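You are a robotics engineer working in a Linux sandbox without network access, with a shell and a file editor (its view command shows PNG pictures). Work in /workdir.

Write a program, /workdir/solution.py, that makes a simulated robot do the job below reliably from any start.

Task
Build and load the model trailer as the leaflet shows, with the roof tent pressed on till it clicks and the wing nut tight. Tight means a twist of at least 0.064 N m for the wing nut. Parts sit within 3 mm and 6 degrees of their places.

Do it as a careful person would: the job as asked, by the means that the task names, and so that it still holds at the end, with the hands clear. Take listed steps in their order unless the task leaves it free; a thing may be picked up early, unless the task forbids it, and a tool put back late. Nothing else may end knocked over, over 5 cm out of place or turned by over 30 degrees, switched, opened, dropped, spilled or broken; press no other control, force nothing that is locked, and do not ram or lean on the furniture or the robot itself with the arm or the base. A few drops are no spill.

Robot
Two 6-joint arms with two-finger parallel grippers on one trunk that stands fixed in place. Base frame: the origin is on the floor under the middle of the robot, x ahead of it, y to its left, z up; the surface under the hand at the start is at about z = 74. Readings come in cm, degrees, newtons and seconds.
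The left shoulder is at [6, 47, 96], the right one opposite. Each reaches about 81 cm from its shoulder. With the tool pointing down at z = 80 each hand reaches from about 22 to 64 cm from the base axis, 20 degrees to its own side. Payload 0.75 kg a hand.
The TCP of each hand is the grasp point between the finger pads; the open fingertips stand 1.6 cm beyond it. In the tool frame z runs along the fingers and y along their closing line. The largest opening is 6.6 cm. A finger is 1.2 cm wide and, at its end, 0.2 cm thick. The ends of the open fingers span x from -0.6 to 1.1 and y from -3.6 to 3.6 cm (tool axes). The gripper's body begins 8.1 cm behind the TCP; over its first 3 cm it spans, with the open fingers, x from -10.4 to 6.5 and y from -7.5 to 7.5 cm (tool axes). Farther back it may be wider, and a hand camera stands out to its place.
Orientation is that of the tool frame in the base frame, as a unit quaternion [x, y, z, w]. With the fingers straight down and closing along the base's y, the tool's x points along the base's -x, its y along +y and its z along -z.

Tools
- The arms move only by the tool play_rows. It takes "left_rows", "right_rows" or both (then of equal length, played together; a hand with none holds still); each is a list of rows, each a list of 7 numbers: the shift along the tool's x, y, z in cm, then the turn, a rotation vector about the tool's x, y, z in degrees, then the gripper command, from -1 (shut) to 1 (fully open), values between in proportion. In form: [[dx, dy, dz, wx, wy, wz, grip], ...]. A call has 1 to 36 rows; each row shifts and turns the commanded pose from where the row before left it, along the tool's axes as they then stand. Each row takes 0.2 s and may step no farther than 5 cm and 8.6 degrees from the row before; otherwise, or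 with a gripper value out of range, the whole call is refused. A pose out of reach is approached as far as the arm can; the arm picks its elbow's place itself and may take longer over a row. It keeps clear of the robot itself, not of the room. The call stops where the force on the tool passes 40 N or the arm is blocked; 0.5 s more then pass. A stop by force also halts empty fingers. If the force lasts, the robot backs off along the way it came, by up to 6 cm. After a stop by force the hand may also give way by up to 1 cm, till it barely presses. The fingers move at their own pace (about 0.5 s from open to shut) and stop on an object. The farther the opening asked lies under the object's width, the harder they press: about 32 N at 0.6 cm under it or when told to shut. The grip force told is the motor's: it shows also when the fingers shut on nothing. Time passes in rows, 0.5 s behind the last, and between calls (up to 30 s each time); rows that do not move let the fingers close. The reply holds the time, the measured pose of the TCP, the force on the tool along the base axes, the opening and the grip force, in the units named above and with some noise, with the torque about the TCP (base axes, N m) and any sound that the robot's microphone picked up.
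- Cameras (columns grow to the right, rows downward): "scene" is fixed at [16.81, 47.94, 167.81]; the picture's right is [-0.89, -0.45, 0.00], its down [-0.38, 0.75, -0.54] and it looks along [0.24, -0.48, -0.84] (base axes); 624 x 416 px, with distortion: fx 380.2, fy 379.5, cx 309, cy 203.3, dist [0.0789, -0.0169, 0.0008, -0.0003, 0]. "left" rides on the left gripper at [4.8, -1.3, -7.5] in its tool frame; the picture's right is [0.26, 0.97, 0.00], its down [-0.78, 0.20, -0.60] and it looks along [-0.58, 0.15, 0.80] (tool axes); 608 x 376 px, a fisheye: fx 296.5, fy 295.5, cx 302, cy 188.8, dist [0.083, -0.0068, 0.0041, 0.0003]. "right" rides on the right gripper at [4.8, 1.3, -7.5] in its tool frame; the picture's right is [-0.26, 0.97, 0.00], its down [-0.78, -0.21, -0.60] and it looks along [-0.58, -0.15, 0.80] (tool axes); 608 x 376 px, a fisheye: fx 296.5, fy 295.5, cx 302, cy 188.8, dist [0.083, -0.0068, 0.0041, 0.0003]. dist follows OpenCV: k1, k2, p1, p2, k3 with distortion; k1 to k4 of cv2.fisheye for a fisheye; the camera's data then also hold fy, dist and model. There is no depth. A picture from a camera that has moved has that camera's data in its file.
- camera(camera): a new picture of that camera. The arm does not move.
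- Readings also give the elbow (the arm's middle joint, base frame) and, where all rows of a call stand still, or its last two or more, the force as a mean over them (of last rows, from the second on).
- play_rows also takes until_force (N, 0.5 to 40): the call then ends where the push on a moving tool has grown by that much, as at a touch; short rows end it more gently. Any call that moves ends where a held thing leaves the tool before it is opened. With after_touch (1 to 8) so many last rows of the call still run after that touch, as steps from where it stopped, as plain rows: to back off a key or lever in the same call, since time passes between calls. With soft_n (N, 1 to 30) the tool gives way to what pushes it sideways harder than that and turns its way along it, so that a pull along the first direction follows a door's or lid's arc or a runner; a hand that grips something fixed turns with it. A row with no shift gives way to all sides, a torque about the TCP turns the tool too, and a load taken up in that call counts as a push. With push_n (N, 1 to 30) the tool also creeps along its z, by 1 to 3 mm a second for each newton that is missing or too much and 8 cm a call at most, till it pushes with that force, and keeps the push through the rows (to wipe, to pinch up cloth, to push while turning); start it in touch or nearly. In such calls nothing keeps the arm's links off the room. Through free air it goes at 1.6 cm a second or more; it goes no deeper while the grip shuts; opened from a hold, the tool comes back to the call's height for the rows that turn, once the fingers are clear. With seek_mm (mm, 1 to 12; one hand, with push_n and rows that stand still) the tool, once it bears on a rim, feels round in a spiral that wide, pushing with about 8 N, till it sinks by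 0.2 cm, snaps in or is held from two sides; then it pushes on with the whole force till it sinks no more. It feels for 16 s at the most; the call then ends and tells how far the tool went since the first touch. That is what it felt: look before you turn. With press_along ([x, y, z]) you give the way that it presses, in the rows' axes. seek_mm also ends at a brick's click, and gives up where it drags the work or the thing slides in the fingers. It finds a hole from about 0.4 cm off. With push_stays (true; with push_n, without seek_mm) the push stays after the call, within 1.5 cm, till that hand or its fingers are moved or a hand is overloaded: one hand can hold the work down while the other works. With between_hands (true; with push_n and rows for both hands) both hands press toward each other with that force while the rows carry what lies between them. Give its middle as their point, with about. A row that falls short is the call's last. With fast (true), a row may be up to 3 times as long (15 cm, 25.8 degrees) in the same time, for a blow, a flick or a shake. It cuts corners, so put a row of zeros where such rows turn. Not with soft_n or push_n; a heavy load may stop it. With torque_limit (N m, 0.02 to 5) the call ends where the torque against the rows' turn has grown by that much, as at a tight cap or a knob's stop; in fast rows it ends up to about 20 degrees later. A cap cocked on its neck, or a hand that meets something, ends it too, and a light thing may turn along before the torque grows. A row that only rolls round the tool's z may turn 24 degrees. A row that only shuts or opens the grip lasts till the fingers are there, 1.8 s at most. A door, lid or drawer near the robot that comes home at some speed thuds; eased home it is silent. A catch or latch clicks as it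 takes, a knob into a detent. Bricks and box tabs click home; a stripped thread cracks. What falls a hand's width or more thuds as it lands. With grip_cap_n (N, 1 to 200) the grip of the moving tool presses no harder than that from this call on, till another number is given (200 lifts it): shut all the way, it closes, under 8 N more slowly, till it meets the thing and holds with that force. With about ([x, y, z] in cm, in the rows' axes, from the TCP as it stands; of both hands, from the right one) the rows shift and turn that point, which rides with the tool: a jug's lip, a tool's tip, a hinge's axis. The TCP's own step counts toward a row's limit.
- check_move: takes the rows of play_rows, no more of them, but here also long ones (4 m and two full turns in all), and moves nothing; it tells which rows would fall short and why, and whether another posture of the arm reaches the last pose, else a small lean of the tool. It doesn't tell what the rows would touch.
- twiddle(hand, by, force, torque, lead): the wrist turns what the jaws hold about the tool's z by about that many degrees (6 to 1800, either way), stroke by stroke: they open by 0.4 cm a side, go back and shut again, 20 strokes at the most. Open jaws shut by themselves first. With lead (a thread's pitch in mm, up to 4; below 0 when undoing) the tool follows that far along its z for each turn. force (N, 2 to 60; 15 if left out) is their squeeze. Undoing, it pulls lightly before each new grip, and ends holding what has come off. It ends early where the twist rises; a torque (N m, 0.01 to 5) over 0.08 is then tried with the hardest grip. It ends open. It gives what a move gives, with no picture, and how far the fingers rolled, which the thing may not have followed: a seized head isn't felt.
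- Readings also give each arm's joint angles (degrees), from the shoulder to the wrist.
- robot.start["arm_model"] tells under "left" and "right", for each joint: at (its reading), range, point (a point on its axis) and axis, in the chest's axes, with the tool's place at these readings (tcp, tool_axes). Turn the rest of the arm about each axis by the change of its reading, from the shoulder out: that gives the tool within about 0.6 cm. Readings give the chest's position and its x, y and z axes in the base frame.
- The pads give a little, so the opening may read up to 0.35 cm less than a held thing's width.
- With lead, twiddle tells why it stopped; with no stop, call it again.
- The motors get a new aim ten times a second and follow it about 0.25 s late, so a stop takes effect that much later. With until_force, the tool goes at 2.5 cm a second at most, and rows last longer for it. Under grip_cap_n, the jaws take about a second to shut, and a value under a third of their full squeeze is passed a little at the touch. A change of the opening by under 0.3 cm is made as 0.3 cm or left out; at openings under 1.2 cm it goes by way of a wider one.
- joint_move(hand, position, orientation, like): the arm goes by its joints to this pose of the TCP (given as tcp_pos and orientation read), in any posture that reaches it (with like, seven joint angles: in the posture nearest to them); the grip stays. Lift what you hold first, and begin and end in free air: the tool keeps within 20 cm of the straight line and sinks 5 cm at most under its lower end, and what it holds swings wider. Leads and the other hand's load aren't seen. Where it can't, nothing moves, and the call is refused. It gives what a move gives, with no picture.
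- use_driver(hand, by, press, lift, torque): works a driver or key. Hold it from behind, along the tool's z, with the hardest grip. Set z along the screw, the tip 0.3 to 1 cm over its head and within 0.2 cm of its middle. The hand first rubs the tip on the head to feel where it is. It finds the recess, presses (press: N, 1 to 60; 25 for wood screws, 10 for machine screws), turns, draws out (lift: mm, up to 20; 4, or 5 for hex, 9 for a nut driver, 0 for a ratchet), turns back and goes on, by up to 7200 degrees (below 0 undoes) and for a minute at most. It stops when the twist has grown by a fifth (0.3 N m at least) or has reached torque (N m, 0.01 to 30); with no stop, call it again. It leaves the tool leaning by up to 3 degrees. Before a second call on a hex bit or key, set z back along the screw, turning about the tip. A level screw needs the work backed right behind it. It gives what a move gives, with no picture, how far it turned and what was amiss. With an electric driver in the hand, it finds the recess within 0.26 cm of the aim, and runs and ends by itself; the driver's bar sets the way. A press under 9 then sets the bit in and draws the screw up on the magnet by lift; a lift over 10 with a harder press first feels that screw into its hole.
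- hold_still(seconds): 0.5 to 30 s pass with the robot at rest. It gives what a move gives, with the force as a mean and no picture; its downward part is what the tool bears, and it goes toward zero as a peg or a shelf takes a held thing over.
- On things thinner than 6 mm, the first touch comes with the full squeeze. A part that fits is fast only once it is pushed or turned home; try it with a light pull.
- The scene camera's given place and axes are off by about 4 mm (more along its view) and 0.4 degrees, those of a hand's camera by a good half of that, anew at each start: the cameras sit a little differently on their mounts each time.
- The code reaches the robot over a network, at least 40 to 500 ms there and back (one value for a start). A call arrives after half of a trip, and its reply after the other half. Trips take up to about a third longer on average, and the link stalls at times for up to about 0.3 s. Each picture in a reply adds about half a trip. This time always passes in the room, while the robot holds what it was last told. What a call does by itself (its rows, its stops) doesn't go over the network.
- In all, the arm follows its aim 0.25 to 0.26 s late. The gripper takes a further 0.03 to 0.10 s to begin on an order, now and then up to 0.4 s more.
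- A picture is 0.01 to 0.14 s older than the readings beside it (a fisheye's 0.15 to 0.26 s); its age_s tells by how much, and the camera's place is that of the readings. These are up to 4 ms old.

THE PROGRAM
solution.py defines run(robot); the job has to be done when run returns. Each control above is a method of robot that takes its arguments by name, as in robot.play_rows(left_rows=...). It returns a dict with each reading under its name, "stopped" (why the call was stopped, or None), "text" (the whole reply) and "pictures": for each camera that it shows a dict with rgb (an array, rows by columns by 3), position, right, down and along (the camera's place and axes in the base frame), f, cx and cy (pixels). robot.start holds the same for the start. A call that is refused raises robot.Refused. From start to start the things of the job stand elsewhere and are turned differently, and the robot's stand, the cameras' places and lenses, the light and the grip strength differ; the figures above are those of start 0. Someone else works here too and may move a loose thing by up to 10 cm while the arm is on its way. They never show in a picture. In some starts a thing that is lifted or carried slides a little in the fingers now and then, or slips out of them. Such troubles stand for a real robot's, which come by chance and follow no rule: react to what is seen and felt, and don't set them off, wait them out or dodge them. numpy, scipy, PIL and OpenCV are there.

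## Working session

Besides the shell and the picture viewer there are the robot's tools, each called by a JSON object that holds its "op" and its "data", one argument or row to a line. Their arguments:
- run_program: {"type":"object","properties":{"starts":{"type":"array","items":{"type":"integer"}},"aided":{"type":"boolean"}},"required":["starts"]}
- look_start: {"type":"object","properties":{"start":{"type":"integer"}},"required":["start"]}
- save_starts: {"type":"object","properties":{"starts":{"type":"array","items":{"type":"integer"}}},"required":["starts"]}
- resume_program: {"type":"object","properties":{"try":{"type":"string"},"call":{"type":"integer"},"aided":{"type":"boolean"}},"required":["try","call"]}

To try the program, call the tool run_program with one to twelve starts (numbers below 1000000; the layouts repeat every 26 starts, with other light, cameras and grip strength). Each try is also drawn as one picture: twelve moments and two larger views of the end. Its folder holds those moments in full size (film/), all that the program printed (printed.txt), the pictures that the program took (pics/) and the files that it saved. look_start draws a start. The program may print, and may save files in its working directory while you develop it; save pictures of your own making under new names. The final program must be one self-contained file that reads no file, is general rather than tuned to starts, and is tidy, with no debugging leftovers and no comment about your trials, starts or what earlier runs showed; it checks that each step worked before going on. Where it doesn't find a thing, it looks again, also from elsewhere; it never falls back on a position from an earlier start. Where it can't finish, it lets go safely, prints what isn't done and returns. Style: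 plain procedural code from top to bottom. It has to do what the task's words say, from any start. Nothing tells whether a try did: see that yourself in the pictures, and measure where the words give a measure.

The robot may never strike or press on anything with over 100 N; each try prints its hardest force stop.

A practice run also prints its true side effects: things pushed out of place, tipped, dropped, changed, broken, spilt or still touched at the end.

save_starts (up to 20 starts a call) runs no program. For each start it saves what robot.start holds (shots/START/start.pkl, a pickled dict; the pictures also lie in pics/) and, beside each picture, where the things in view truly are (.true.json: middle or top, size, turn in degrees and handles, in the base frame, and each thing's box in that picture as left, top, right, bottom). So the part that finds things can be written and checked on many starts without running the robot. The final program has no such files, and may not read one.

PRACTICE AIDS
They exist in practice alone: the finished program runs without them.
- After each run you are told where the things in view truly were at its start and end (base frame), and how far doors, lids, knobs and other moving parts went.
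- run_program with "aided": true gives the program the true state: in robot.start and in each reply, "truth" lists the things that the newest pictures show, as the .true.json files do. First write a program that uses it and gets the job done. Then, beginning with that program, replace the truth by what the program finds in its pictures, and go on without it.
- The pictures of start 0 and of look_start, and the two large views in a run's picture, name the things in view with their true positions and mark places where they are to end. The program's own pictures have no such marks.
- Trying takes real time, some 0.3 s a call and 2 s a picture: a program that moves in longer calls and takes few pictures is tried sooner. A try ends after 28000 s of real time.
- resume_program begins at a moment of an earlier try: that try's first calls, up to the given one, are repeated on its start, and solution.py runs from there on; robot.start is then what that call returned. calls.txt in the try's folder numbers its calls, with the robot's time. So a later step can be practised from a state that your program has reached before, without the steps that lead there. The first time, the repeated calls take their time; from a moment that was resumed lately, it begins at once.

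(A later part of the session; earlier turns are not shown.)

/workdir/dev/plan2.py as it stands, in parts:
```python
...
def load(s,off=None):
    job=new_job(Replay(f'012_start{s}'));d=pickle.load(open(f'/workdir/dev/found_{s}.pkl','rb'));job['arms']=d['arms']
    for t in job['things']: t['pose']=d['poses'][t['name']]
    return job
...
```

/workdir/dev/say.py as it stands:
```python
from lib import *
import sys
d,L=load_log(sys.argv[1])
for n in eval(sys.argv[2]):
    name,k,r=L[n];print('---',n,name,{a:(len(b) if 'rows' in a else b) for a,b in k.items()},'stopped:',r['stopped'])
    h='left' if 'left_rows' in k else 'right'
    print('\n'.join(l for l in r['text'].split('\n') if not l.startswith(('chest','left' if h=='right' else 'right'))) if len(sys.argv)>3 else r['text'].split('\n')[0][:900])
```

```bash
cd /workdir; cat src/60_plan.py src/70_hands.py
```

```text
# ---------------------------------------------------------------------------------------------
# Planning: which hand takes a part how, and where it sets it down on the way if it has to.
# ---------------------------------------------------------------------------------------------
FINGERTIP = np.array([0.4, 0, 1.66])
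HAND_CORNERS = np.array([(-0.1, 0, 1.66), (0.92, 0, 1.66), (6.9, 0, -6.3), (-10.8, 0, -9.1)])
ACROSS_X, ACROSS_Y, ACROSS_Z = [turn(2, 90)], [np.eye(4)], [turn(0, 90)]
ALL_ROUND = [turn(2, angle) for angle in range(0, 180, 15)]
GRIPS = {  # closing lines, the width there, points to hold, how far the fingertips go past them, and a cost
    "tank": [(ACROSS_Y, 4.2, [(0, 0, 1.85)], 0.3, 0), (ACROSS_X, 5.6, [(0, 0, 1.85)], 0.3, 0.4)],
    "cooler": [(ACROSS_Y, 4.1, [(0, 0, 1.9)], 0.3, 0), (ACROSS_X, 5.5, [(0, 0, 1.9)], 0.3, 0.4)],
    "chest": [(ACROSS_Y, 3.45, [(0, 0, 1.65)], 0.25, 0), (ACROSS_X, 5.8, [(0, 0, 1.65)], 0.25, 0.6)],
    "can": [(ACROSS_Y, 1.58, [(0, 0, 2.6)], 0.2, 0), (ACROSS_X, 3.36, [(0, 0, 2.5), (0, 0, 1.2)], 0.1, 0.1),
            (ACROSS_Z, 4.47, [(0, 0, 2.23)], 0.15, 0.5)],
    "bottle": [(ALL_ROUND, 2.16, [(0, 0, 2.2), (0, 0, 1.2)], 0.3, 0), (ACROSS_Z, 4.38, [(0, 0, 2.19)], 0.3, 0.5)],
    "mudguard": [(ACROSS_Y, 2.6, [(0, 0, 2.05)], 0.5, 0)],
    "side": [(ACROSS_Y, 0.56, [(x, 0, 1.7) for x in (0, -2, 2, -4, 4, -6.7, 6.7)], 0.5, 0)],
    "end": [(ACROSS_Y, 0.56, [(x, 0, z) for x in (0, -1.6, 1.6, -4, 4)], 0.5, cost) for z, cost in ((1.7, 0), (2.3, 0.3))],
    "hoop": [(ACROSS_Y, 0.86, [(x, 0, 6.9) for x in (0, -1.8, 1.8, -5.2, 5.2)], 0.7, 0),
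             (ACROSS_X, 0.86, [(x, 0, 4.8) for x in (-5.6, 5.6)], 0.1, 0.6)],
    "rack": [(ACROSS_X, 0.45, [(x, y, 0.85) for x in (-5.07, 5.07) for y in (0, -2.2, 2.2)], 0.45, 0)],
    "wheel": [(ALL_ROUND, 5.66, [(0, 0, 1.1)], 0.35, 0)],
    "tent": [(ACROSS_Y, 5.18, [(0, 0, 1.45)], 0.35, 0)],
    "nut": [(ACROSS_X, 3.02, [(0, 0, 1.1)], 0.65, 0), (ACROSS_X, 3.02, [(0, 0, 1.3)], 0.2, 1.5),
            (ACROSS_Y, 1.26, [(0, 0, 0.6)], 0.25, 1.0)]}
LET_GO = {"mudguard": 0.5}
CRAMPED = (np.inf, 1.0, 0.3, 0.0)
PLAY_TO_TAKE, PLAY_TO_LEAVE, RELAY_COST = 0.8, 0.4, 2.0
STRIP = -18.9  # the middle of the strip of table in front of the board


def grasps_of(kind):
    """The tool's frames in the part's frame, with the widths that they hold and their costs."""
    leans, tip = np.r_[-60:61:5, 70:291:10], FINGERTIP * (0.25 if kind == "nut" else 1, 1, 1)
    entries = [(frame(point) @ line @ turn(2, flip) @ turn(1, 180 + lean) @ frame((0, 0, depth) - tip),
                width, cost + 0.1 * np.hypot(*point[:2]))
               for lines, width, points, depth, cost in GRIPS[kind]
               for line in lines for flip in (0, 180) for point in points for lean in leans]
    return dict(zip(("poses", "widths", "costs"), map(np.array, zip(*entries))))


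def hold_costs(poses, part):
    """For each pose of a part, each hand and each grasp: how hard it is to hold the part so and lift it."""
    poses, grasps = np.array(poses), part["grasps"]
    tools = poses[:, None] @ grasps["poses"]
    lean = np.degrees(np.arccos(np.clip(-tools[..., 2, 2], -1, 1)))
    bottoms = (poses[:, 2, :3] @ part["skin"].T).min(1) + poses[:, 2, 3]
    usable = (lean < 56) & (np.abs(tools[..., 2, 1]) < 0.45)
    usable &= (tools[..., 2, :3] @ HAND_CORNERS.T).min(2) + tools[..., 2, 3] > bottoms[:, None] + 0.1
    costs = np.full((len(HANDS), *lean.shape), np.inf)
    for k, hand in enumerate(HANDS):
        costs[k, usable] = (strain(hand, tools[usable]) + strain(hand, raised(tools[usable], 3))) / 2
    return (costs + (lean / 45) ** 2 + grasps["costs"] / 2).transpose(1, 0, 2)


def likenesses(part, pose):
    """The poses in which a part looks and fits the same."""
    step = 15 if part["kind"] in (*ROUND, "nut") else 360 if part["kind"] == "rack" else 180
    return [pose @ turn(2, angle) for angle in range(0, 360, step)]


def relay_poses(job, part, space):
    """Free poses for a part, upright or lying as it does now: some where both hands reach, some near it."""
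    board, up = job["board"]["pose"], part["pose"][2, :3]
    lanes = np.r_[np.arange(-12.5, 13, 1.5), [] if part["kind"] in ROUND else STRIP]
    spots = carry(board, [(x, y, 0) for x in lanes for y in np.arange(-38.5, 39, 1.5)])
    spots[:, 2] = ground_height(job, spots)
    shared = np.max([np.linalg.norm((spots - SHOULDERS[hand])[:, :2], axis=1) for hand in HANDS], axis=0)
    near = np.linalg.norm(spots - part["pose"][:3, 3], axis=1) + 99 * (spots[:, 2] < board[2, 3])
    rests = [] if part["kind"] in ("side", "end", "hoop") else [np.eye(4)]
    if up[2] < 0.7:
        axis = np.eye(3)[np.abs(up).argmax()] * np.sign(up[np.abs(up).argmax()])
        rests.append(frame(rotation=Rotation.align_vectors([(0, 0, 1)], [axis])[0].as_matrix()))
    poses = []
    for rest in rests:
        rest = rest @ frame(-part["skin"].mean(0))
        rest = raised(rest, -carry(rest, part["skin"])[:, 2].min())
        turned = [turn(2, yaw_of(board) + yaw) @ rest for yaw in range(0, 360, 15)]
        outlines = [carry(pose, part["skin"][::3]) * (1, 1, 0) for pose in turned]
        for order, count in ((shared, 4), (near, 2)):
            taken = []
            for spot in spots[np.argsort(order)]:
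                level = 2 if spot[2] == board[2, 3] else 0
                if any(np.linalg.norm(spot - other) < 4 for other in taken) or headroom(space[level], spot[None]) < -0.7:
                    continue
                free = [frame(spot) @ pose for pose, outline in zip(turned, outlines)
                        if headroom(space[level], spot + outline) > -0.7 and ground_height(job, spot + outline).min() == spot[2]]
                poses, taken = poses + free, taken + [spot] * bool(free)
                if len(taken) == count:
                    break
    return poses


def plan_move(job, part, place):
    """The first leg of the cheapest way of a part to its place, as a dict, or None if there is no way."""
    grasps, space = part["grasps"], height_map(job, [part["name"]])
    goals = likenesses(part, raised(place, LET_GO.get(part["kind"], 0)))
    poses = [part["pose"], *goals, *relay_poses(job, part, space)]
    costs, first = hold_costs(poses, part), 1 + len(goals)
    for hand, grasp in part["failed"]:
        costs[0, HANDS.index(hand), np.linalg.norm(grasps["poses"] - grasp, axis=(1, 2)) < 0.4] += 0.7
    costs[1:first] *= 1.5
    checked = np.zeros(costs.shape[::2], bool)
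    while True:
        values = [np.r_[np.inf, np.zeros(len(goals)), np.full(len(poses) - first, np.inf)]]
        for _ in range(2):
            onward = (costs + values[-1][:, None, None]).min(0)
            values.append(np.r_[values[0][:first], (costs[first:] + onward).min((1, 2)) + RELAY_COST])
        node, legs, unchecked = 0, [], set()
        for value in values[::-1]:
            onward = costs + value[:, None, None]
            totals = costs[node] + onward.min(0)
            ranked = [(node, onward[:, hand, grasp].argmin(), hand, grasp, totals[hand, grasp])
                      for hand, grasp in zip(*np.unravel_index(np.argsort(totals, axis=None)[:40], totals.shape))
                      if totals[hand, grasp] < np.inf]
            if not ranked:
                return None
            legs.append(ranked[0])
            if not checked[ranked[0][:2], ranked[0][3]].all():
                unchecked |= {(end, grasp) for *ends, _, grasp, _ in ranked for end in ends if not checked[end, grasp]}
            node = ranked[0][1]
            if node < first:
                break
        if not unchecked:
            _, node, hand, grasp, cost = legs[0]
            return {"hand": HANDS[hand], "grasp": grasps["poses"][grasp], "width": grasps["widths"][grasp],
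                    "goal": poses[node], "last": node < first, "cost": cost}
        for node, grasp in unchecked:
            opening = grasps["widths"][grasp] + (PLAY_TO_LEAVE if 0 < node < first else PLAY_TO_TAKE)
            fingers = finger_points(job, min(WIDE_OPEN, opening))
            costs[node, :, grasp] += CRAMPED[clearance(job, space, poses[node] @ grasps["poses"][grasp], fingers)]
            checked[node, grasp] = True
# ---------------------------------------------------------------------------------------------
# Handling: looking closely, taking a part, and putting it down.
# ---------------------------------------------------------------------------------------------
SEEN = 0.5


def named(job, kind):
    return [thing for thing in job["things"] if thing["kind"] == kind]


def look(job, hand):
    """A new view from a hand; what it holds is taken to be where it was in the fingers."""
    view, arm = take_view(job, hand), job["arms"][hand]
    if arm["load"]:
        arm["load"]["pose"] = view["tool"] @ arm["hold"]
    return view


def sight(job, view, part, shift, angle):
    """Refits a resting part near where it is believed to be. False if the picture doesn't show it there."""
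    doubt = doubt_about(part, part["pose"], shift, angle) + wrist_doubt(view, part["pose"], 0.06, 0.15)
    fit = fit_pose(view, part["shape"], part["pose"], doubt, blockers(job, part))
    trace("   sight", part["name"], fit["match"], fit["count"], to_twist(inverse(part["pose"]) @ fit["pose"]))
    shown(view, part["shape"], fit, "sight " + part["name"])
    if fit["match"] < (FOUND if part["kind"] == "nut" else SEEN) or fit["count"] < 15:
        return False
    part["pose"] = fit["pose"]
    return True


def sight_load(job, view):
    """Refits a held part, which may have slid in the fingers. False if the picture doesn't show it."""
    arm = job["arms"][view["by"]]
    part, pose, pads = arm["load"], view["tool"] @ arm["hold"], view["tool"] @ frame(FINGERTIP)
    fits = []
    for slide in (0.15, 0.5):
        doubt = spinless(part, seen_from(pose, pads, spread(slide, 0.06, slide, 1.2, 16 * slide, 1.2)))
        fits.append(fit_pose(view, part["shape"], pose, doubt, blockers(job, part)))
    fit = fits[1] if fits[1]["match"] > fits[0]["match"] + 0.06 else fits[0]
    trace("   load", part["name"], fit["match"], fit["count"], to_twist(inverse(pads) @ fit["pose"] @ inverse(pose) @ pads))
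    shown(view, part["shape"], fit, "load " + part["name"])
    if fit["match"] < FOUND or fit["count"] < 10:
        return False
    part["pose"], arm["hold"] = fit["pose"], inverse(view["tool"]) @ fit["pose"]
    return True


def sight_trailer(job, view, carrier, shift):
    """Refits the trailer with all that is on it, then by the carrier alone: the things that take the next part."""
    trailer, load = job["trailer"], on_trailer(job)
    pose = flat(*trailer["pose"][:2, 3], job["board"]["pose"][2, 3] + DECK_HEIGHT, yaw_of(trailer["pose"]))
    doubt = wrist_doubt(view, pose, 0.15, 0.35) + spread(shift, shift, 0.05, 0.1, 0.1, 4 * shift)
    whole = joined([(thing["shape"], thing["seat"]) for thing in load])
    fit = fit_pose(view, whole, pose, doubt, blockers(job, *load))
    trace("   trailer", fit["match"], fit["count"], to_twist(inverse(trailer["pose"]) @ fit["pose"]))
    shown(view, whole, fit, "trailer")
    if fit["match"] < SEEN or fit["count"] < 40:
        return False
    move_trailer(job, fit["pose"])
    if len(load) > 1:
        members = named(job, carrier)
        part = joined([(thing["shape"], thing["seat"]) for thing in members])
        doubt = 4 * fit["doubt"] + spread(0.05, 0.05, 0.03, 0.1, 0.1, 0.2)
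        fine = refine_pose(view, part, fit["pose"], fit["pose"], doubt, blockers(job, *members))
        trace("    carrier", fine["match"], fine["count"], to_twist(inverse(fit["pose"]) @ fine["pose"]))
        if fine["match"] > SEEN:
            move_trailer(job, fine["pose"])
    return True


def nearer_hand(point):
    return min(HANDS, key=lambda hand: np.linalg.norm(point - SHOULDERS[hand]))


def views_round(job, hand, point, distance):
    """Views down onto a point from several sides."""
    outward = np.degrees(np.arctan2(*(point - SHOULDERS[hand])[1::-1]))
    job["arms"][hand]["opening"] = 0 if job["arms"][hand]["load"] else WIDE_OPEN
    for yaw in outward + np.array([-110, -20, 110]):
        pose = look_pose(job, hand, point, distance, yaw, 25, yaw + 180)
        if pose is not None and travel(job, hand, pose):
            yield look(job, hand)


def search(job, part):
    """Looks for a part round where it was last, then all over the table. False if it isn't found."""
    last, part["pose"], views = part["pose"], None, []
    board = job["board"]["pose"]
    points = [] if last is None else [carry(last, part["skin"].mean(0))]
    points += list(carry(board, [(-10, 32, 0), (12, 32, 0), (-8, 8, 0), (-8, -14, 0), (-6, -38, 0), (12, -20, 0)]))
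    for point in points:
        point[2] = board[2, 3]
        fresh = list(views_round(job, nearer_hand(point), point, 28))
        views += fresh
        score, pose = locate(job, part, views, likely_spots(job, part, fresh, 8 if part["kind"] == "nut" else 3))
        trace("search", part["name"], point, score, pose is not None and to_twist(pose))
        if score > (FOUND if part["kind"] == "nut" else SEEN):
            part["pose"] = pose
            return True
    return False


def backed(pose, distance):
    return pose @ frame((0, 0, -distance))


def backed_clear(job, space, pose, distance):
    """The pose, backed off at least so far, and farther till the wide open hand is well clear."""
    fingers = finger_points(job, WIDE_OPEN, WIDE_OPEN / 2)
    while distance < 16 and clearance(job, space, backed(pose, distance), fingers) < 3:
        distance += 1
    return backed(pose, distance)


def roomy_opening(job, space, pose, width, least):
    """An opening for a thing of this width that leaves the most room both inside and outside the fingers."""
    for play, level in ((2.0, 3), (1.4, 3), (1.2, 2), (0.9, 2), (0.7, 1)):
        opening = min(WIDE_OPEN, width + play)
        if play > least and clearance(job, space, pose, finger_points(job, opening)) >= level:
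            return opening
    return min(WIDE_OPEN, width + least)


def withdraw(job, hand, distance=7):
    """Draws the open fingers back from a thing, then opens them wide."""
    pose = tool_pose(job, hand)
    glide(job, hand, backed(pose, 2.5), 0.8)
    glide(job, hand, backed_clear(job, height_map(job), pose, distance))
    set_opening(job, hand, WIDE_OPEN)


def close_on(job, hand, pose, width):
    """Goes in to a pose and shuts the fingers. False unless they then hold something of this width."""
    arm = job["arms"][hand]
    glide(job, hand, backed(pose, 0.6), 0.7)
    if gap(tool_pose(job, hand), backed(pose, 0.6))[0] < 0.7 and settle(job, hand, pose, 0.13):
        trace("   in", to_twist(inverse(pose) @ tool_pose(job, hand)))
        opening = arm["opening"]
        if gap(tool_pose(job, hand), pose)[0] < 0.45 and set_opening(job, hand, 0) and -0.4 < arm["width"] - width < 0.25:
            trace("   shut", arm["width"], width, job["reply"][hand + "_grip_force"])
            return True
        set_opening(job, hand, opening)
    trace("   GRASP FAILED", arm["width"], width, to_twist(inverse(pose) @ tool_pose(job, hand)))
    withdraw(job, hand)
    return False


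def take(job, part, move):
    """Goes to a part, looks at it and grips it. False if that didn't work; the part's pose is then what is known."""
    hand, grasp, planned = move["hand"], move["grasp"], part["pose"]
    arm, space = job["arms"][hand], height_map(job, [part["name"]])
    arm["opening"] = WIDE_OPEN
    travel(job, hand, backed_clear(job, height_map(job), planned @ grasp, 7))
    if not sight(job, look(job, hand), part, 0.35, 4):
        search(job, part)
        return False
    if np.dot(gap(planned, part["pose"]), (1, 0.1)) > 1.6:
        return False
    pose = part["pose"] @ grasp
    set_opening(job, hand, roomy_opening(job, space, pose, move["width"], PLAY_TO_TAKE - 0.1))
    inside = carry(inverse(grasp), part["skin"])
    inside = inside[(np.abs(inside[:, 0] - FINGERTIP[0]) < 1.5) & (np.abs(inside[:, 1]) < move["width"] / 2 + 0.3)]
    glide(job, hand, backed(pose, FINGERTIP[2] - inside[:, 2].min() + 0.9), 1.5)
    if not sight(job, look(job, hand), part, 0.08, 1):
        withdraw(job, hand)
        if not sight(job, look(job, hand), part, 0.35, 4):
            search(job, part)
        part["failed"].append((hand, grasp))
        return False
    if not close_on(job, hand, part["pose"] @ grasp, move["width"]):
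        part["failed"].append((hand, grasp))
        return False
    slid = to_twist(inverse(tool_pose(job, hand)) @ part["pose"] @ grasp) * (1, 0, 1, 0, 1, 0)
    arm["load"], arm["hold"], part["failed"], part["seat"] = part, from_twist(slid) @ inverse(grasp), [], None
    arm["held"] = arm["width"]
    return True


def holding(job, hand):
    """Whether the hand still has its part. If not, the hand is opened."""
    arm = job["arms"][hand]
    if arm["load"] and ("left the tool" in (job["reply"]["stopped"] or "") or arm["width"] < arm["held"] - 0.3):
        trace("   LOST", arm["load"]["name"], arm["width"], tool_pose(job, hand)[:3, 3])
        arm["load"]["pose"], arm["load"] = tool_pose(job, hand) @ arm["hold"], None
        set_opening(job, hand, arm["held"] + PLAY_TO_TAKE)
    return arm["load"] is not None


def carrying_pose(job, hand, pose, height=0.0):
    """The tool's pose that brings the held part to a pose, or so high over it."""
    tool = raised(pose, height) @ inverse(job["arms"][hand]["hold"])
    return within_reach(hand, tool) if strain(hand, tool) == np.inf else tool


def carry_to(job, hand, pose, height):
    """Lifts the held part straight up and takes it over a pose. False if it is lost on the way."""
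    glide(job, hand, raised(tool_pose(job, hand), 1.8), 0.6, free=False)
    for _ in range(3):
        if not holding(job, hand) or travel(job, hand, carrying_pose(job, hand, pose, height)):
            break
    return holding(job, hand)


def let_go(job, hand, play):
    arm = job["arms"][hand]
    part, pose = arm["load"], tool_pose(job, hand)
    opening = roomy_opening(job, height_map(job, [part["name"]]), pose, arm["width"], play)
    part["pose"], arm["load"] = pose @ arm["hold"], None
    set_opening(job, hand, min(opening, arm["width"] + 1.4))
    withdraw(job, hand)


def set_down(job, hand, pose):
    """Puts the held part down on the board. False if it is lost on the way."""
    part = job["arms"][hand]["load"]
    if not carry_to(job, hand, pose, 2.0):
        return False
    sight_load(job, look(job, hand))
    glide(job, hand, carrying_pose(job, hand, pose, 0.7), 0.7)
    glide(job, hand, carrying_pose(job, hand, pose, -0.15), 0.3, free=False)
    if not holding(job, hand):
        return False
    trace("   down", to_twist(inverse(pose) @ tool_pose(job, hand) @ job["arms"][hand]["hold"]))
    let_go(job, hand, PLAY_TO_TAKE)
    part["pose"] = pose
    return True


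def misses(part, pose, place):
    """How far a part's foot lies from its place: the most sideways, and the least and most upward."""
    foot = part["skin"][part["skin"][:, 2] < 0.3] * ((0, 0, 1) if part["kind"] == "nut" else 1)
    miss = carry(inverse(place) @ pose, foot) - foot
    return np.linalg.norm(miss[:, :2], axis=1).max(), miss[:, 2].min(), miss[:, 2].max()


def line_up(job, hand, seat, carrier, heights):
    """Brings the held part down over its seat by stages, looking at each. False if the trailer or the part isn't seen."""
    part, trailer = job["arms"][hand]["load"], job["trailer"]
    for stage, height in enumerate(heights):
        if stage:
            settle(job, hand, carrying_pose(job, hand, trailer["pose"] @ seat, height), 0.1, 2)
        view = look(job, hand)
        if not (holding(job, hand) and sight_load(job, view) and sight_trailer(job, view, carrier, 0.1 if stage else 0.4)):
            return False
        trace("  over", height, np.array(misses(part, part["pose"], trailer["pose"] @ seat)), to_twist(inverse(trailer["pose"] @ seat) @ part["pose"]))
    return True


def clear_height(job, part, pose):
    """How high over a pose a part is clear of everything near it."""
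    return -headroom(height_map(job, [part["name"]])[1], carry(pose, part["skin"])) + 0.15


def insert(job, hand, seat, carrier, depth):
    """Takes the held part to its seat on the trailer and lowers it in. False if it didn't go in."""
    arm, trailer = job["arms"][hand], job["trailer"]
    part, left = arm["load"], LET_GO.get(arm["load"]["kind"], 0)
    clear = max(depth + 0.45, clear_height(job, part, trailer["pose"] @ seat))
    if not carry_to(job, hand, trailer["pose"] @ seat, clear + 1.5):
        return False
    heights = [clear + 1.5, clear] + [depth + 0.45] * int(clear > depth + 1.2)
    for nudge in ((0, 0), (0, 0), (0.15, 0), (-0.15, 0), (0, 0.15), (0, -0.15)):
        if not line_up(job, hand, seat, carrier, heights):
            return False
        heights = [depth + 0.45]
        aim = trailer["pose"] @ seat @ frame((*nudge, 0))
        settle(job, hand, carrying_pose(job, hand, aim, depth + 0.35), 0.08)
        trace("  ready", to_twist(inverse(aim) @ tool_pose(job, hand) @ arm["hold"]))
        if part["kind"] in ("wheel", "nut"):
            if feel_in(job, hand, aim, depth):
                return True
        else:
            glide(job, hand, carrying_pose(job, hand, aim, left - 0.1), 0.35, free=False)
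            trace("  lowered", to_twist(inverse(aim) @ tool_pose(job, hand) @ arm["hold"]), job["reply"][hand + "_wrist_force"])
            if not line_up(job, hand, seat, carrier, [0]):
                return False
            aside, _, high = misses(part, part["pose"], trailer["pose"] @ seat)
            if aside < 0.35 and high < max(left + 0.25, depth - 0.4, 0.3):
                return True
        glide(job, hand, carrying_pose(job, hand, aim, depth + 0.55), 0.5, free=False)
    return False


def feel_in(job, hand, aim, depth):
    """Lowers the held part onto the stud, feeling round for its hole. False if it doesn't go on."""
    arm = job["arms"][hand]
    glide(job, hand, carrying_pose(job, hand, aim, depth - 0.6), 0.3, free=False)
    height = carry(inverse(aim) @ tool_pose(job, hand) @ arm["hold"], (0, 0, 0))[2]
    trace("  on stud", to_twist(inverse(aim) @ tool_pose(job, hand) @ arm["hold"]), job["reply"][hand + "_wrist_force"])
    if height > depth - 0.35:
        down = -tool_pose(job, hand)[2, :3]
        play(job, hand, [arm["aim"]] * 2, push_n=8, seek_mm=4, press_along=[float(v) for v in down])
        trace("  seek", job["reply"]["text"][:400], to_twist(inverse(aim) @ tool_pose(job, hand) @ arm["hold"]))
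        arm["aim"] = arm_pose(hand, arm["read"])
    here = tool_pose(job, hand)
    height = carry(inverse(aim) @ here @ arm["hold"], (0, 0, 0))[2]
    if arm["load"]["kind"] == "nut":
        return True
    if height > depth - 0.35:
        return False
    glide(job, hand, raised(here, -height), 0.4, free=False)
    trace("  wheel down", to_twist(inverse(aim) @ tool_pose(job, hand) @ arm["hold"]), job["reply"][hand + "_wrist_force"])
    return True
```

```bash
cd /workdir; cat src/80_steps.py src/90_job.py; cat dev/x_joint2.py; cat dev/lib.py
```

```text
# ---------------------------------------------------------------------------------------------
# The steps of the job.
# ---------------------------------------------------------------------------------------------
BRACKET, BRACKET_WIDTH = (-8.2, 3.3, -2.05), 1.36


def reach_cost(job, stand, steps):
    """How hard the places of some steps are to reach with the trailer at a stand."""
    total = 0
    for kind, _, place, _ in steps:
        costs = hold_costs([stand @ flat(*place)], named(job, kind)[0])[0]
        total += min(9, costs.min() if kind in ("can", "bottle") else costs[1].min())
    return total


def best_stand(job, home, steps):
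    """The free pose near its first one in which the trailer is easiest to work on."""
    space, points = height_map(job, [thing["name"] for thing in on_trailer(job)])[2], job["trailer"]["skin"]
    options = [(x, y, yaw) for x in (0, -3, -4.3, -5.2) for y in (0, -1, -2) for yaw in (5, 0, -10, -20)]
    stands = [(frame((x, y, 0)) @ home @ turn(2, yaw), 0.02 * abs(yaw) + 0.5 * (np.hypot(x, y) > 4.8) + 0.8 * any((x, y, yaw)))
              for x, y, yaw in options]
    stands = [(stand, cost) for stand, cost in stands if headroom(space, carry(raised(stand, 0.8), points)) > 0]
    return min(stands, key=lambda entry: entry[1] + reach_cost(job, entry[0], steps), default=(home,))[0]


def draw_trailer(job, stand):
    """Slides the trailer to a stand by its near mudguard bracket."""
    hand, trailer = "right", job["trailer"]
    grasps = np.array([frame(BRACKET) @ pointing(yaw, lean, 0) @ frame((0, 0, 0.7) - FINGERTIP)
                       for yaw in (0, 180) for lean in range(0, 40, 5)])
    for _ in range(4):
        distance, angle = gap(trailer["pose"], stand)
        trace("draw", distance, angle, to_twist(inverse(stand) @ trailer["pose"]))
        if distance < 0.9 and angle < 4:
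            return
        costs = strain(hand, trailer["pose"] @ grasps) + strain(hand, stand @ grasps) + 3 * (1 + grasps[:, 2, 2])
        grasp = grasps[costs.argmin()]
        job["arms"][hand]["opening"] = WIDE_OPEN
        travel(job, hand, backed(trailer["pose"] @ grasp, 9))
        if not sight_trailer(job, look(job, hand), "trailer", 0.4):
            continue
        set_opening(job, hand, BRACKET_WIDTH + 0.9)
        glide(job, hand, backed(trailer["pose"] @ grasp, 3.2), 1.5)
        if not sight_trailer(job, look(job, hand), "trailer", 0.1) or not close_on(job, hand, trailer["pose"] @ grasp, BRACKET_WIDTH):
            continue
        hold = inverse(tool_pose(job, hand)) @ trailer["pose"]
        glide(job, hand, stand @ inverse(hold), 0.7, free=False)
        trace("  drawn", to_twist(inverse(stand) @ tool_pose(job, hand) @ hold), job["arms"][hand]["width"], job["reply"][hand + "_wrist_force"])
        move_trailer(job, tool_pose(job, hand) @ hold)
        glide(job, hand, tool_pose(job, hand), free=False)
        set_opening(job, hand, BRACKET_WIDTH + 0.8)
        withdraw(job, hand, 10)
        view = look(job, hand)
        if not sight_trailer(job, view, "trailer", 0.8):
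            fit = find_trailer(job, view, trailer["pose"], 0)
            move_trailer(job, fit["pose"] if fit else trailer["pose"])


def seated(job, hand, part, seat, carrier):
    """Looks whether a part that the hand has just left sits at its seat, and notes it if so."""
    view, trailer = look(job, hand), job["trailer"]
    if not sight_trailer(job, view, carrier, 0.2):
        return False
    part["pose"] = trailer["pose"] @ seat
    if not sight(job, view, part, 0.15, 2):
        return False
    aside, low, high = misses(part, part["pose"], trailer["pose"] @ seat)
    trace("  seated?", aside, low, high, to_twist(inverse(trailer["pose"] @ seat) @ part["pose"]))
    if aside > 0.3 or high > 0.3:
        return False
    part["seat"] = seat
    return True


def fit_part(job, kind, carrier, place, depth):
    """Brings a part of this kind to its place. False if that can't be done."""
    trailer = job["trailer"]
    loose = [part for part in named(job, kind) if part["seat"] is None]
    part = min(loose, key=lambda part: np.inf if part["pose"] is None else gap(part["pose"], trailer["pose"] @ flat(*place))[0])
    for _ in range(8):
        if part["pose"] is None and not search(job, part):
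            return False
        move = plan_move(job, part, trailer["pose"] @ flat(*place))
        if move is None:
            trace("NO PLAN", part["name"])
            return False
        hand, seat = move["hand"], raised(inverse(trailer["pose"]) @ move["goal"], -LET_GO.get(kind, 0))
        trace("MOVE", part["name"], hand, move["last"], move["cost"], move["width"], "lean", 180 - tilt_of(part["pose"] @ move["grasp"]), 180 - tilt_of(move["goal"] @ move["grasp"]), move["grasp"][:3, 3], move["goal"][:3, 3], job["reply"]["time"])
        if not take(job, part, move):
            continue
        if not move["last"]:
            if not set_down(job, hand, move["goal"]):
                search(job, part)
            continue
        done = insert(job, hand, seat, carrier, depth)
        if not holding(job, hand):
            search(job, part)
            continue
        if kind == "nut":
            return True
        if kind == "tent" and done:
            play(job, hand, [job["arms"][hand]["aim"]] * 10, push_n=25, press_along=[float(v) for v in -tool_pose(job, hand)[2, :3]])
            trace("  pressed", job["reply"]["text"][:600], to_twist(inverse(trailer["pose"] @ seat) @ tool_pose(job, hand) @ job["arms"][hand]["hold"]))
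            job["arms"][hand]["aim"] = arm_pose(hand, job["arms"][hand]["read"])
        if not done:
            trace("INSERT FAILED")
            return False
        let_go(job, hand, PLAY_TO_LEAVE)
        if seated(job, hand, part, seat, carrier):
            return True
    return False
# ---------------------------------------------------------------------------------------------
# The job.
# ---------------------------------------------------------------------------------------------
MODELS = {"board": board_model, "trailer": trailer_model, "mudguard": mudguard_model, "tank": tank_model,
          "cooler": cooler_model, "chest": chest_model, "can": can_model, "bottle": bottle_model,
          "side": side_model, "end": end_model, "hoop": hoop_model, "rack": rack_model, "wheel": wheel_model,
          "tent": tent_model, "nut": nut_model}
STEPS = (  # the leaflet: each part, what carries it, its place on the trailer (x, y, z, yaw) and how deep it enters there
    ("mudguard", "trailer", (8, -1, -1.8, 90), 1.06), ("mudguard", "trailer", (-8, -1, -1.8, 90), 1.06),
    ("tank", "trailer", (0, 5.6, 0, 0), 0.5), ("cooler", "trailer", (0, 0, 0, 0), 0.5),
    ("chest", "trailer", (0, -5.6, 0, 0), 0.5), ("can", "trailer", (2.7, 12.7, -0.6, 90), 0.5),
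    ("can", "trailer", (-2.7, 12.7, -0.6, 90), 0.5), ("bottle", "trailer", (0, 15, -0.6, 0), 0.65),
    ("side", "trailer", (5.6, 0, 0, 90), 1.1), ("side", "trailer", (-5.6, 0, 0, 90), 1.1),
    ("end", "trailer", (0, 9.4, 0, 0), 1.1), ("end", "trailer", (0, -9.4, 0, 0), 1.1),
    ("hoop", "trailer", (0, 9.4, 0, 0), 1.1), ("hoop", "trailer", (0, -9.4, 0, 0), 1.1),
    ("rack", "hoop", (0, 0, 7.33, 0), 1.0), ("wheel", "rack", (0, -5.22, 7.63, 0), 3.15),
    ("tent", "rack", (0, 3.7, 7.63, 90), 0.5), ("nut", "rack", (0, -5.22, 9.85, 0), 0.93))


def new_job(robot):
    job = {"robot": robot, "reply": robot.start, "gripper": gripper_model(), "things": [],
           "arms": {hand: new_arm(robot.start, hand) for hand in HANDS}}
    for kind, model in MODELS.items():
        shape = make_shape(*model(), 0.6 if kind == "board" else 0.3)
        points = None if kind == "board" else skin(shape["solids"], 0.5)
        grasps = grasps_of(kind) if kind in GRIPS else None
        for number in range(2 if kind in ("mudguard", "can", "side", "end", "hoop") else 1):
            job["things"].append({"name": f"{kind} {number + 1}", "kind": kind, "shape": shape, "skin": points,
                                  "grasps": grasps, "pose": None, "failed": [], "seat": None})
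    job["board"], job["trailer"] = job["things"][:2]
    job["trailer"]["seat"] = np.eye(4)
    for hand in HANDS:
        job["arms"][hand]["mount"] = measure_mount(job, hand, robot.start["pictures"][hand])
    return job


def run(robot):
    job = new_job(robot)
    find_parts(job, survey(job))
    job["home"] = job["trailer"]["pose"]
    build(job, 0)


def build(job, first):
    for number, step in enumerate(STEPS):
        if number < first:
            continue
        checkpoint(job, number)
        if number == 0:
            job["stand"] = best_stand(job, job["home"], STEPS[1:])
            easy = reach_cost(job, job["stand"], STEPS[:1]) < 1.2
            draw_trailer(job, job["stand"] if easy else best_stand(job, job["home"], STEPS[:1]))
        if number == 1:
            draw_trailer(job, job["stand"])
        if not fit_part(job, *step):
            print("Not done:", step[0], number)
            return
    checkpoint(job, len(STEPS))
def run(robot):
    global play
    job = {"robot": robot, "reply": robot.start, "arms": {h: new_arm(robot.start, h) for h in HANDS}}
    hand = "right"
    arm = job["arms"][hand]
    out, plain = [], play
    mode = [0]
    def play(job, hand, aims, **options):
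        roll = lambda aim, a: aim @ turn(2, a)
        if mode[0] == 1:
            aims = aims[:-1] + [roll(aims[-1], 0.9), aims[-1]]
        if mode[0] == 2:
            aims = aims[:-1] + [roll(aims[-1], 0.7), roll(aims[-1], -0.7), roll(aims[-1], 0.8), aims[-1]]
        if mode[0] == 3:
            aims = [roll(a, 0.5 * (-1) ** (len(aims) - k)) for k, a in enumerate(aims[:-1])] + [roll(aims[-1], 0.8), aims[-1]]
        return plain(job, hand, aims, **options)
    follow(job, "left", line_path("left", tool_pose(job, "left"), frame((32, 42, 100)) @ pointing(0)))
    pose = frame((47, -16, 90)) @ pointing(0)
    glide(job, hand, pose)
    settle(job, hand, pose)
    for mode[0] in (0, 1, 2, 3):
        random = np.random.default_rng(0)
        for k in range(9):
            goal = frame((*random.uniform(-0.3, 0.3, 2), 0)) @ pose
            for label, height in (("up", 0.8), ("again", 0.8), ("down", 0.1)):
                before = arm["read"]
                glide(job, hand, raised(goal, height), 0.4)
                out.append((mode[0], label, to_twist(inverse(raised(goal, height)) @ tool_pose(job, hand)), arm_joints(hand, arm["aim"]), before, arm["read"]))
    _pickle.dump(out, open("joint.pkl", "wb"))
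"""all source sections in one namespace, with the file names kept for tracebacks"""
import glob as _g, os as _o
for _f in sorted(_g.glob('/workdir/src/*.py')):
    if _o.path.basename(_f) < _o.environ.get('UPTO','99'): exec(compile(open(_f).read(),_f,'exec'))
np.set_printoptions(suppress=True,linewidth=200,precision=2)
def draw(view,items,scale=2,g=.6,others=()):
    im=np.ascontiguousarray((255*(view['lens']['rgb']/255.)**g).astype(np.uint8)[:,:,::-1])
    im=cv2.resize(im,None,fx=scale,fy=scale,interpolation=cv2.INTER_CUBIC)
    for shape,pose,*rest in items:
        idx=visible_edges(view,shape,pose,others)
        if not len(idx): continue
        px,n,w,m=project_edges(view,shape,pose,idx);pl,cl=edge_peaks(view,px,n,6)
        hit=((np.abs(pl)<1)*np.minimum(1,3*cl)).max(1)
        for p,nn,h in zip(px,n,hit):
            t=np.array([nn[1],-nn[0]])*1.2;a=((p+.5)*scale-.5-t)*16;b=((p+.5)*scale-.5+t)*16
            cv2.line(im,tuple(a.astype(int)),tuple(b.astype(int)),rest[0] if rest else (0,255,0) if h>.5 else (255,0,255),1,cv2.LINE_AA,4)
    return im
def crop(im,view,shape,pose,n=380,scale=2,pad=12):
    px=to_pixels(view['lens'],carry(inverse(view['camera'])@pose,shape['points']))
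    px=px[in_picture(view,px,0)]
    if not len(px): return np.zeros((n,n,3),np.uint8)
    c=(px.min(0)+px.max(0))/2;h=(px.max(0)-px.min(0)).max()/2+pad;s=n/2/h/scale
    return cv2.warpAffine(im,np.array([[s,0,n/2-c[0]*scale*s],[0,s,n/2-c[1]*scale*s]]),(n,n),flags=cv2.INTER_AREA if s<1 else cv2.INTER_LINEAR)
def label(im,t):
    cv2.putText(im,str(t),(4,16),0,.5,(0,0,0),3);cv2.putText(im,str(t),(4,16),0,.5,(0,255,255),1);return im
def tile(ims,cols,out='/workdir/v/a.png'):
    h=max(i.shape[0] for i in ims);w=max(i.shape[1] for i in ims)
    ims=[np.pad(i,((0,h-i.shape[0]+2),(0,w-i.shape[1]+2),(0,0))) for i in ims]
    while len(ims)%cols:ims.append(ims[0]*0)
    cv2.imwrite(out,np.vstack([np.hstack(ims[i:i+cols]) for i in range(0,len(ims),cols)]))
import pickle, time, json
def trace(*items): print(*(f"{x:.2f}" if isinstance(x,(float,np.floating)) else x for x in items))
def checkpoint(*a): pass
def shown(*a): pass
_PIC={}
def load_log(run):
    out=[];d=(_g.glob(f'/workdir/runs/{run}') or _g.glob(f'/workdir/runs/{run}*'))[0]
    with open(d+'/log.pkl','rb') as f:
        while True:
            try: out.append(pickle.load(f))
            except EOFError: break
    numbers=sorted({int(_o.path.basename(p).split('_')[0]) for p in _g.glob(d+'/pics/*.png')})
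    calls=[i for i,e in enumerate(out) if e[2]['pictures']]
    _PIC[d]=dict(zip(calls[::-1],numbers[::-1])) if len(calls)!=len(numbers) else dict(zip(calls,numbers))
    return d,out
def with_pictures(d,n,reply):
    reply=dict(reply);reply['pictures']={k:{**p,'rgb':cv2.imread(f'{d}/pics/{_PIC[d][n]:03d}_{k}.png')[:,:,::-1].copy()} for k,p in reply['pictures'].items()}
    return reply
class Replay:
    """feeds the replies of a logged try back to the code"""
    class Refused(Exception): pass
    class Done(Exception): pass
    def __init__(s,run,n=0):
        s.d,s.log=load_log(run);s.n=n;s.start=with_pictures(s.d,0,s.log[0][2])
    def __getattr__(s,name):
        def call(**k):
            s.n+=1
            if s.n>=len(s.log) or s.log[s.n][0]!=name: raise s.Done(s.n)
            return with_pictures(s.d,s.n,s.log[s.n][2])
        return call
def survey_of(run):
    """job and views of a logged survey"""
    d,L=load_log(run);ck=sorted(_g.glob(d+'/ck_*.pkl'),key=lambda f:int(f.split('_')[-1][:-4]))[0]
    old=pickle.load(open(ck,'rb'));n=int(ck.split('_')[-1][:-4])
    job=new_job(Replay(run));job['arms']=old['arms'];job['board']['pose']=old['board']['pose'];job['trailer']['pose']=old['trailer']['pose']
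    views=[];last=None
    for i,(name,k,r) in enumerate(L[:n+1]):
        if name=='camera':
            h=k['camera'];p=with_pictures(d,i,r)['pictures'][h]
            views.append(aim_view(job,{**make_view(p,None),'by':h,'read':read_joints(last,h),'width':last[h+'_gripper_width']}))
        else: last=r
    return job,views
KIND={'model water tank':'tank','model cool box':'cooler','model tool chest':'chest','model gas bottle':'bottle','model fuel can':'can','model mudguard':'mudguard','long side panel':'side','short end panel':'end','rack hoop':'hoop','roof rack':'rack','trailer spare wheel':'wheel'}
def truth_of(start):
    T={}
    for c in ['scene','left','right']:
        for t in json.load(open(f'/workdir/shots/{start%26}/pics/000_{c}.true.json'))['things']: T[(t['name'],tuple(t['centre']))]={**t,'kind':KIND[t['name']]}
    return list(T.values())
def truth_pose(t,shape):
    low,high=np.vstack(shape['solids']).min(0),np.vstack(shape['solids']).max(0)
    swap=(t['size'][0]>t['size'][1])!=(high[0]-low[0]>high[1]-low[1])
    return flat(*t['centre'],t['yaw']+90*swap)@frame(-(low+high)/2)
STARTS11=[1,6,8,10,11,14,15,16,17,21,23,25]
def scatter(x,y,c,xl=None,yl=None,title='',size=(300,260)):
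    x,y=np.array(x,float),np.array(y,float);xl=xl or (x.min(),x.max()+1e-6);yl=yl or tuple(np.percentile(y,(0.5,99.5))+np.array((-.05,.05)))
    im=np.full((size[1],size[0],3),255,np.uint8);X=lambda v:int((v-xl[0])/(xl[1]-xl[0])*(size[0]-1));Y=lambda v:int((yl[1]-v)/(yl[1]-yl[0])*(size[1]-1))
    st=min([s for s in (.05,.1,.2,.5,1,2,5,10,20,50) if (yl[1]-yl[0])/s<9] or [100])
    for v in np.arange(np.ceil(yl[0]/st)*st,yl[1],st):
        cv2.line(im,(0,Y(v)),(size[0],Y(v)),(220,220,220));cv2.putText(im,f'{v:.2f}',(0,Y(v)),0,.33,(0,0,0))
    for a,b,k in zip(x,y,np.broadcast_to(c,x.shape)): cv2.circle(im,(X(a),Y(b)),1,(0,0,255) if k>0 else (255,0,0) if k<0 else (0,150,0),-1)
    cv2.putText(im,f'{title} [{xl[0]:.1f},{xl[1]:.1f}]',(50,12),0,.4,(0,0,0));return im
```

```bash
cd /workdir/dev; cat > jan.py <<'E'
import pickle, numpy as np
np.set_printoptions(suppress=True,linewidth=200,precision=3)
for s in (2,18):
    o=pickle.load(open(f'/workdir/runs/016_start{s}/joint.pkl','rb'))
    for m in range(4):
        for l in ('up','again','down'):
            e=np.array([x[2] for x in o if x[0]==m and x[1]==l])
            print(s,m,l.ljust(6),'mean',e.mean(0),'sd',e.std(0),'rms xy',np.sqrt((e[:,:2]**2).sum(1).mean()).round(3))
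E
python3 jan.py
```

```text
2 0 up     mean [ 0.073 -0.054  0.181  0.194  0.253  0.042] sd [0.061 0.055 0.13  0.181 0.224 0.083] rms xy 0.122
2 0 again  mean [0.025 0.001 0.055 0.012 0.088 0.009] sd [0.081 0.066 0.068 0.119 0.172 0.074] rms xy 0.108
2 0 down   mean [-0.049  0.066 -0.169 -0.153 -0.24  -0.028] sd [0.105 0.079 0.118 0.165 0.179 0.11 ] rms xy 0.155
2 1 up     mean [ 0.037 -0.067  0.089  0.186  0.208  0.033] sd [0.074 0.053 0.146 0.188 0.185 0.105] rms xy 0.119
2 1 again  mean [-0.016  0.015 -0.009 -0.018 -0.043  0.002] sd [0.116 0.106 0.113 0.228 0.308 0.218] rms xy 0.159
2 1 down   mean [-0.032  0.054 -0.042 -0.16  -0.169  0.023] sd [0.049 0.055 0.139 0.158 0.126 0.193] rms xy 0.097
2 2 up     mean [ 0.003 -0.039 -0.006  0.141  0.139  0.006] sd [0.076 0.093 0.122 0.151 0.119 0.263] rms xy 0.126
2 2 again  mean [-0.021  0.01   0.033 -0.037 -0.099 -0.013] sd [0.071 0.078 0.126 0.088 0.167 0.236] rms xy 0.108
2 2 down   mean [ 0.015  0.049 -0.044 -0.045 -0.092 -0.033] sd [0.058 0.056 0.141 0.084 0.129 0.269] rms xy 0.096
2 3 up     mean [ 0.047 -0.051  0.026  0.173  0.167  0.104] sd [0.137 0.093 0.155 0.212 0.163 0.183] rms xy 0.179
2 3 again  mean [-0.016  0.014 -0.015 -0.008 -0.065  0.002] sd [0.132 0.068 0.093 0.189 0.238 0.115] rms xy 0.15
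2 3 down   mean [-0.006 -0.025  0.013 -0.036 -0.06  -0.1  ] sd [0.098 0.07  0.13  0.08  0.155 0.12 ] rms xy 0.123
18 0 up     mean [ 0.019 -0.026  0.194  0.031  0.056 -0.027] sd [0.08  0.063 0.09  0.124 0.132 0.125] rms xy 0.107
18 0 again  mean [ 0.026 -0.032  0.039  0.132  0.132 -0.004] sd [0.028 0.045 0.068 0.053 0.115 0.155] rms xy 0.068
18 0 down   mean [-0.061  0.042 -0.24  -0.114 -0.213 -0.03 ] sd [0.038 0.032 0.085 0.077 0.102 0.167] rms xy 0.09
18 1 up     mean [ 0.054 -0.053  0.099  0.188  0.213  0.075] sd [0.051 0.028 0.138 0.065 0.178 0.196] rms xy 0.095
18 1 again  mean [-0.004  0.017  0.005 -0.014 -0.009  0.07 ] sd [0.076 0.058 0.091 0.194 0.193 0.171] rms xy 0.097
18 1 down   mean [-0.032  0.023 -0.085 -0.054 -0.164  0.045] sd [0.031 0.033 0.105 0.11  0.11  0.161] rms xy 0.06
18 2 up     mean [ 0.076 -0.057  0.033  0.142  0.213 -0.013] sd [0.059 0.041 0.103 0.119 0.131 0.175] rms xy 0.119
18 2 again  mean [-0.039  0.034 -0.034 -0.097 -0.111 -0.041] sd [0.061 0.053 0.126 0.145 0.209 0.197] rms xy 0.096
18 2 down   mean [-0.005  0.012  0.029  0.007 -0.059  0.001] sd [0.057 0.07  0.131 0.157 0.177 0.234] rms xy 0.091
18 3 up     mean [ 0.046 -0.042  0.032  0.116  0.151 -0.05 ] sd [0.05  0.061 0.106 0.129 0.202 0.202] rms xy 0.1
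18 3 again  mean [-0.021  0.013 -0.073  0.012 -0.008  0.084] sd [0.044 0.072 0.104 0.115 0.128 0.188] rms xy 0.088
18 3 down   mean [-0.018  0.039 -0.034 -0.088 -0.142 -0.043] sd [0.061 0.052 0.173 0.135 0.201 0.134] rms xy 0.091
```

```bash
cd /workdir/runs; ls; ls 013_start7 | head -40; grep -n "draw\|CHECK" 013_start7/trace.txt | head -40; tail -30 013_start7/trace.txt; cat 013_start7/printed.txt | tail -20; tail -5 013_start7/calls.txt
```

```text
003_start1
004_start0
005_start0
006_start0
007_start0
008_start0
009_start0
009_start1
009_start2
009_start3
010_start0
010_start14
010_start26
010_start3
011_start1
011_start10
011_start11
011_start14
011_start15
011_start16
011_start17
011_start21
011_start23
011_start25
011_start6
011_start8
012_start1
012_start11
012_start12
012_start16
012_start17
012_start2
012_start20
012_start22
012_start25
012_start5
012_start7
012_start8
013_start2
013_start20
013_start7
013_start8
014_start14
014_start18
014_start2
014_start7
015_start18
015_start2
016_start18
016_start2
calls.txt
ck_104.pkl
ck_149.pkl
ck_193.pkl
ck_240.pkl
ck_287.pkl
ck_335.pkl
ck_36.pkl
ck_360.pkl
ck_386.pkl
ck_408.pkl
ck_457.pkl
ck_484.pkl
ck_515.pkl
ck_556.pkl
ck_610.pkl
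ck_641.pkl
ck_664.pkl
ck_712.pkl
ck_752.pkl
film
film.png
fits.pkl
log.pkl
pics
printed.txt
solution.py
trace.txt
132:[36] CHECKPOINT 0 time 94.00 real 124.07
133:[36] draw 4.74 0.00 [4.29 2.03 0.   0.   0.   0.  ]
138:[46]   drawn [ 0.55  0.17  0.13  0.24 -0.38  1.49] 1.38 [9.5, 6.6, -3.4]
140:[52] draw 0.64 1.92 [ 0.57  0.29 -0.02  0.23  0.32  1.88]
175:[104] CHECKPOINT 1 time 235.10 real 217.58
176:[104] draw 0.84 2.12 [ 0.71  0.46  0.04  0.2  -0.36  2.08]
207:[149] CHECKPOINT 2 time 311.60 real 270.30
238:[193] CHECKPOINT 3 time 392.40 real 323.94
269:[240] CHECKPOINT 4 time 480.10 real 387.95
300:[287] CHECKPOINT 5 time 572.00 real 451.85
341:[335] CHECKPOINT 6 time 659.20 real 510.19
365:[360] CHECKPOINT 7 time 702.90 real 543.47
389:[386] CHECKPOINT 8 time 747.20 real 574.80
413:[408] CHECKPOINT 9 time 783.60 real 612.02
477:[457] CHECKPOINT 10 time 853.80 real 674.26
505:[484] CHECKPOINT 11 time 894.30 real 705.50
539:[515] CHECKPOINT 12 time 943.20 real 746.60
587:[556] CHECKPOINT 13 time 1003.70 real 935.32
655:[610] CHECKPOINT 14 time 1085.50 real 1105.71
689:[641] CHECKPOINT 15 time 1132.20 real 1195.30
710:[664] CHECKPOINT 16 time 1178.00 real 1259.29
782:[712] CHECKPOINT 17 time 1248.10 real 1393.61
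817:[752] CHECKPOINT 18 time 1339.90 real 1531.58
[724]    load nut 1 0.71 49.66 [ 0.07  0.02 -0.06 -0.24 -1.    0.44]
[726]    down [-0.08 -0.02 -0.04  0.05  0.13 -0.24]
[730] MOVE nut 1 right True 0.60 3.02 lean 0.00 0.25 [-0.   -0.1   2.11] [ 47.48 -24.46  90.98] 1286.10
[733]    sight nut 1 0.78 54.17 [-0.   -0.11 -0.07  1.43 -1.61  0.56]
[736]    sight nut 1 0.74 58.28 [ 0.01 -0.06  0.02 -0.03  0.29  0.23]
[740]    in [-0.01 -0.    0.11  0.14 -0.03  0.04]
[741]    shut 2.89 3.02 32.20
[744]    load nut 1 0.74 54.36 [ 0.11  0.01 -0.38  0.29 -2.94 -0.1 ]
[744]    trailer 0.72 382.61 [-0.04  0.24  0.07  0.53 -0.04 -0.14]
[744]     carrier 0.82 181.31 [-0.01  0.01  0.01  0.08 -0.02  0.01]
[744]   over 2.88 [0.54 3.08 3.08] [ 0.31 -0.43  3.08 -4.62 -0.33  0.22]
[747]    load nut 1 0.74 55.69 [-0.03 -0.02  0.09 -0.05  3.76  0.04]
[747]    trailer 0.72 406.75 [-0.   -0.   -0.03 -0.21 -0.02 -0.05]
[747]     carrier 0.79 190.00 [-0.01 -0.    0.01  0.15 -0.01  0.05]
[747]   over 1.38 [0.09 1.42 1.42] [-0.07  0.06  1.42  3.5  -0.2   0.13]
[750]   ready [ 0.12  0.05  1.32 -0.06 -0.3   0.19]
[751]   on stud [ 0.17  0.2   0.74  0.48 -0.46  0.05] [1.1, 0.4, 9.3]
[752]   seek time: 1339.9
left_tcp_pos: [31.15, 42.0, 100.38]
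left_orientation: [-0.008, 1.0, -0.009, -0.003]
left_wrist_force: [1.5, 0.2, -0.1]
left_mean force: [1.24, -0.3, -0.31]
left_torque: [0.03, -0.02, 0.0]
left_gripper_width: 6.59
left_grip_force: 0.1
left_joint angles: [10.4, -18.1, 0.0, 119.6, 1.1, 78.7, 11.0]
left_elbow: [2.39, 47.69, 126.41]
right_tcp_pos: [47.38, -24.7, 93.44]
right_orientation: [ [ 0.25 -0.13  0.72  0.7  -0.1  -0.31]
[752] CHECKPOINT 18 time 1339.90 real 1531.58
began 06:19:10
ended 06:44:42 calls 752 real 1532 in robot 1394 cpu 115
748 1318.6 s play_rows
749 1319.9 s play_rows
750 1321.2 s play_rows
751 1323.0 s play_rows
752 1339.9 s play_rows
```

```bash
cd /workdir/runs; ls | tail -3; cd ../dev; python3 say.py 013_start7 "[741,751,752]" 1 | cut -c1-700 | head -70
```

```text
015_start2
016_start18
016_start2
--- 741 play_rows {'right_rows': 2} stopped: None
time: 1305.9
right_tcp_pos: [27.39, 0.24, 75.76]
right_orientation: [0.363, 0.932, 0.0, 0.005]
right_wrist_force: [2.9, 6.2, 0.0]
right_mean force: [3.11, 6.67, -1.08]
right_torque: [0.16, -0.04, 0.0]
right_gripper_width: 2.89
right_grip_force: 32.2
right_joint angles: [65.8, 48.2, 0.0, 73.6, -0.6, 58.1, 108.6]
right_elbow: [16.79, -22.99, 111.5]
right joints allow a turn about the tool's z of: [60.0, -280.0]
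--- 751 play_rows {'right_rows': 5} stopped: None
time: 1323.0
right_tcp_pos: [47.28, -24.37, 93.46]
right_orientation: [0.685, 0.728, -0.009, 0.013]
right_wrist_force: [1.1, 0.4, 9.3]
right_torque: [-0.04, 0.09, 0.04]
right_gripper_width: 2.89
right_grip_force: 31.5
right_joint angles: [29.4, 25.1, 0.0, 78.8, -1.7, 76.6, 116.3]
right_elbow: [21.79, -38.11, 120.61]
right joints allow a turn about the tool's z of: [50.0, -290.0]
--- 752 play_rows {'right_rows': 2, 'push_n': 8, 'seek_mm': 4, 'press_along': [-0.005047358915166295, -0.015895293241685135, 0.9998609222390594]} stopped: None
time: 1339.9
right_tcp_pos: [47.38, -24.7, 93.44]
right_orientation: [0.688, 0.726, -0.01, 0.009]
right_wrist_force: [-3.4, 0.7, 10.4]
right_mean force: [-2.4, -0.29, 10.38]
right_torque: [0.03, 0.13, 0.02]
right_gripper_width: 2.89
right_grip_force: 32.3
right_joint angles: [28.9, 25.2, 0.0, 78.8, -1.3, 76.8, 116.0]
right_elbow: [21.87, -38.19, 120.59]
right joints allow a turn about the tool's z of: [60.0, -290.0]
the right tool went since the first touch: [0.11, -0.31, -0.04]
```

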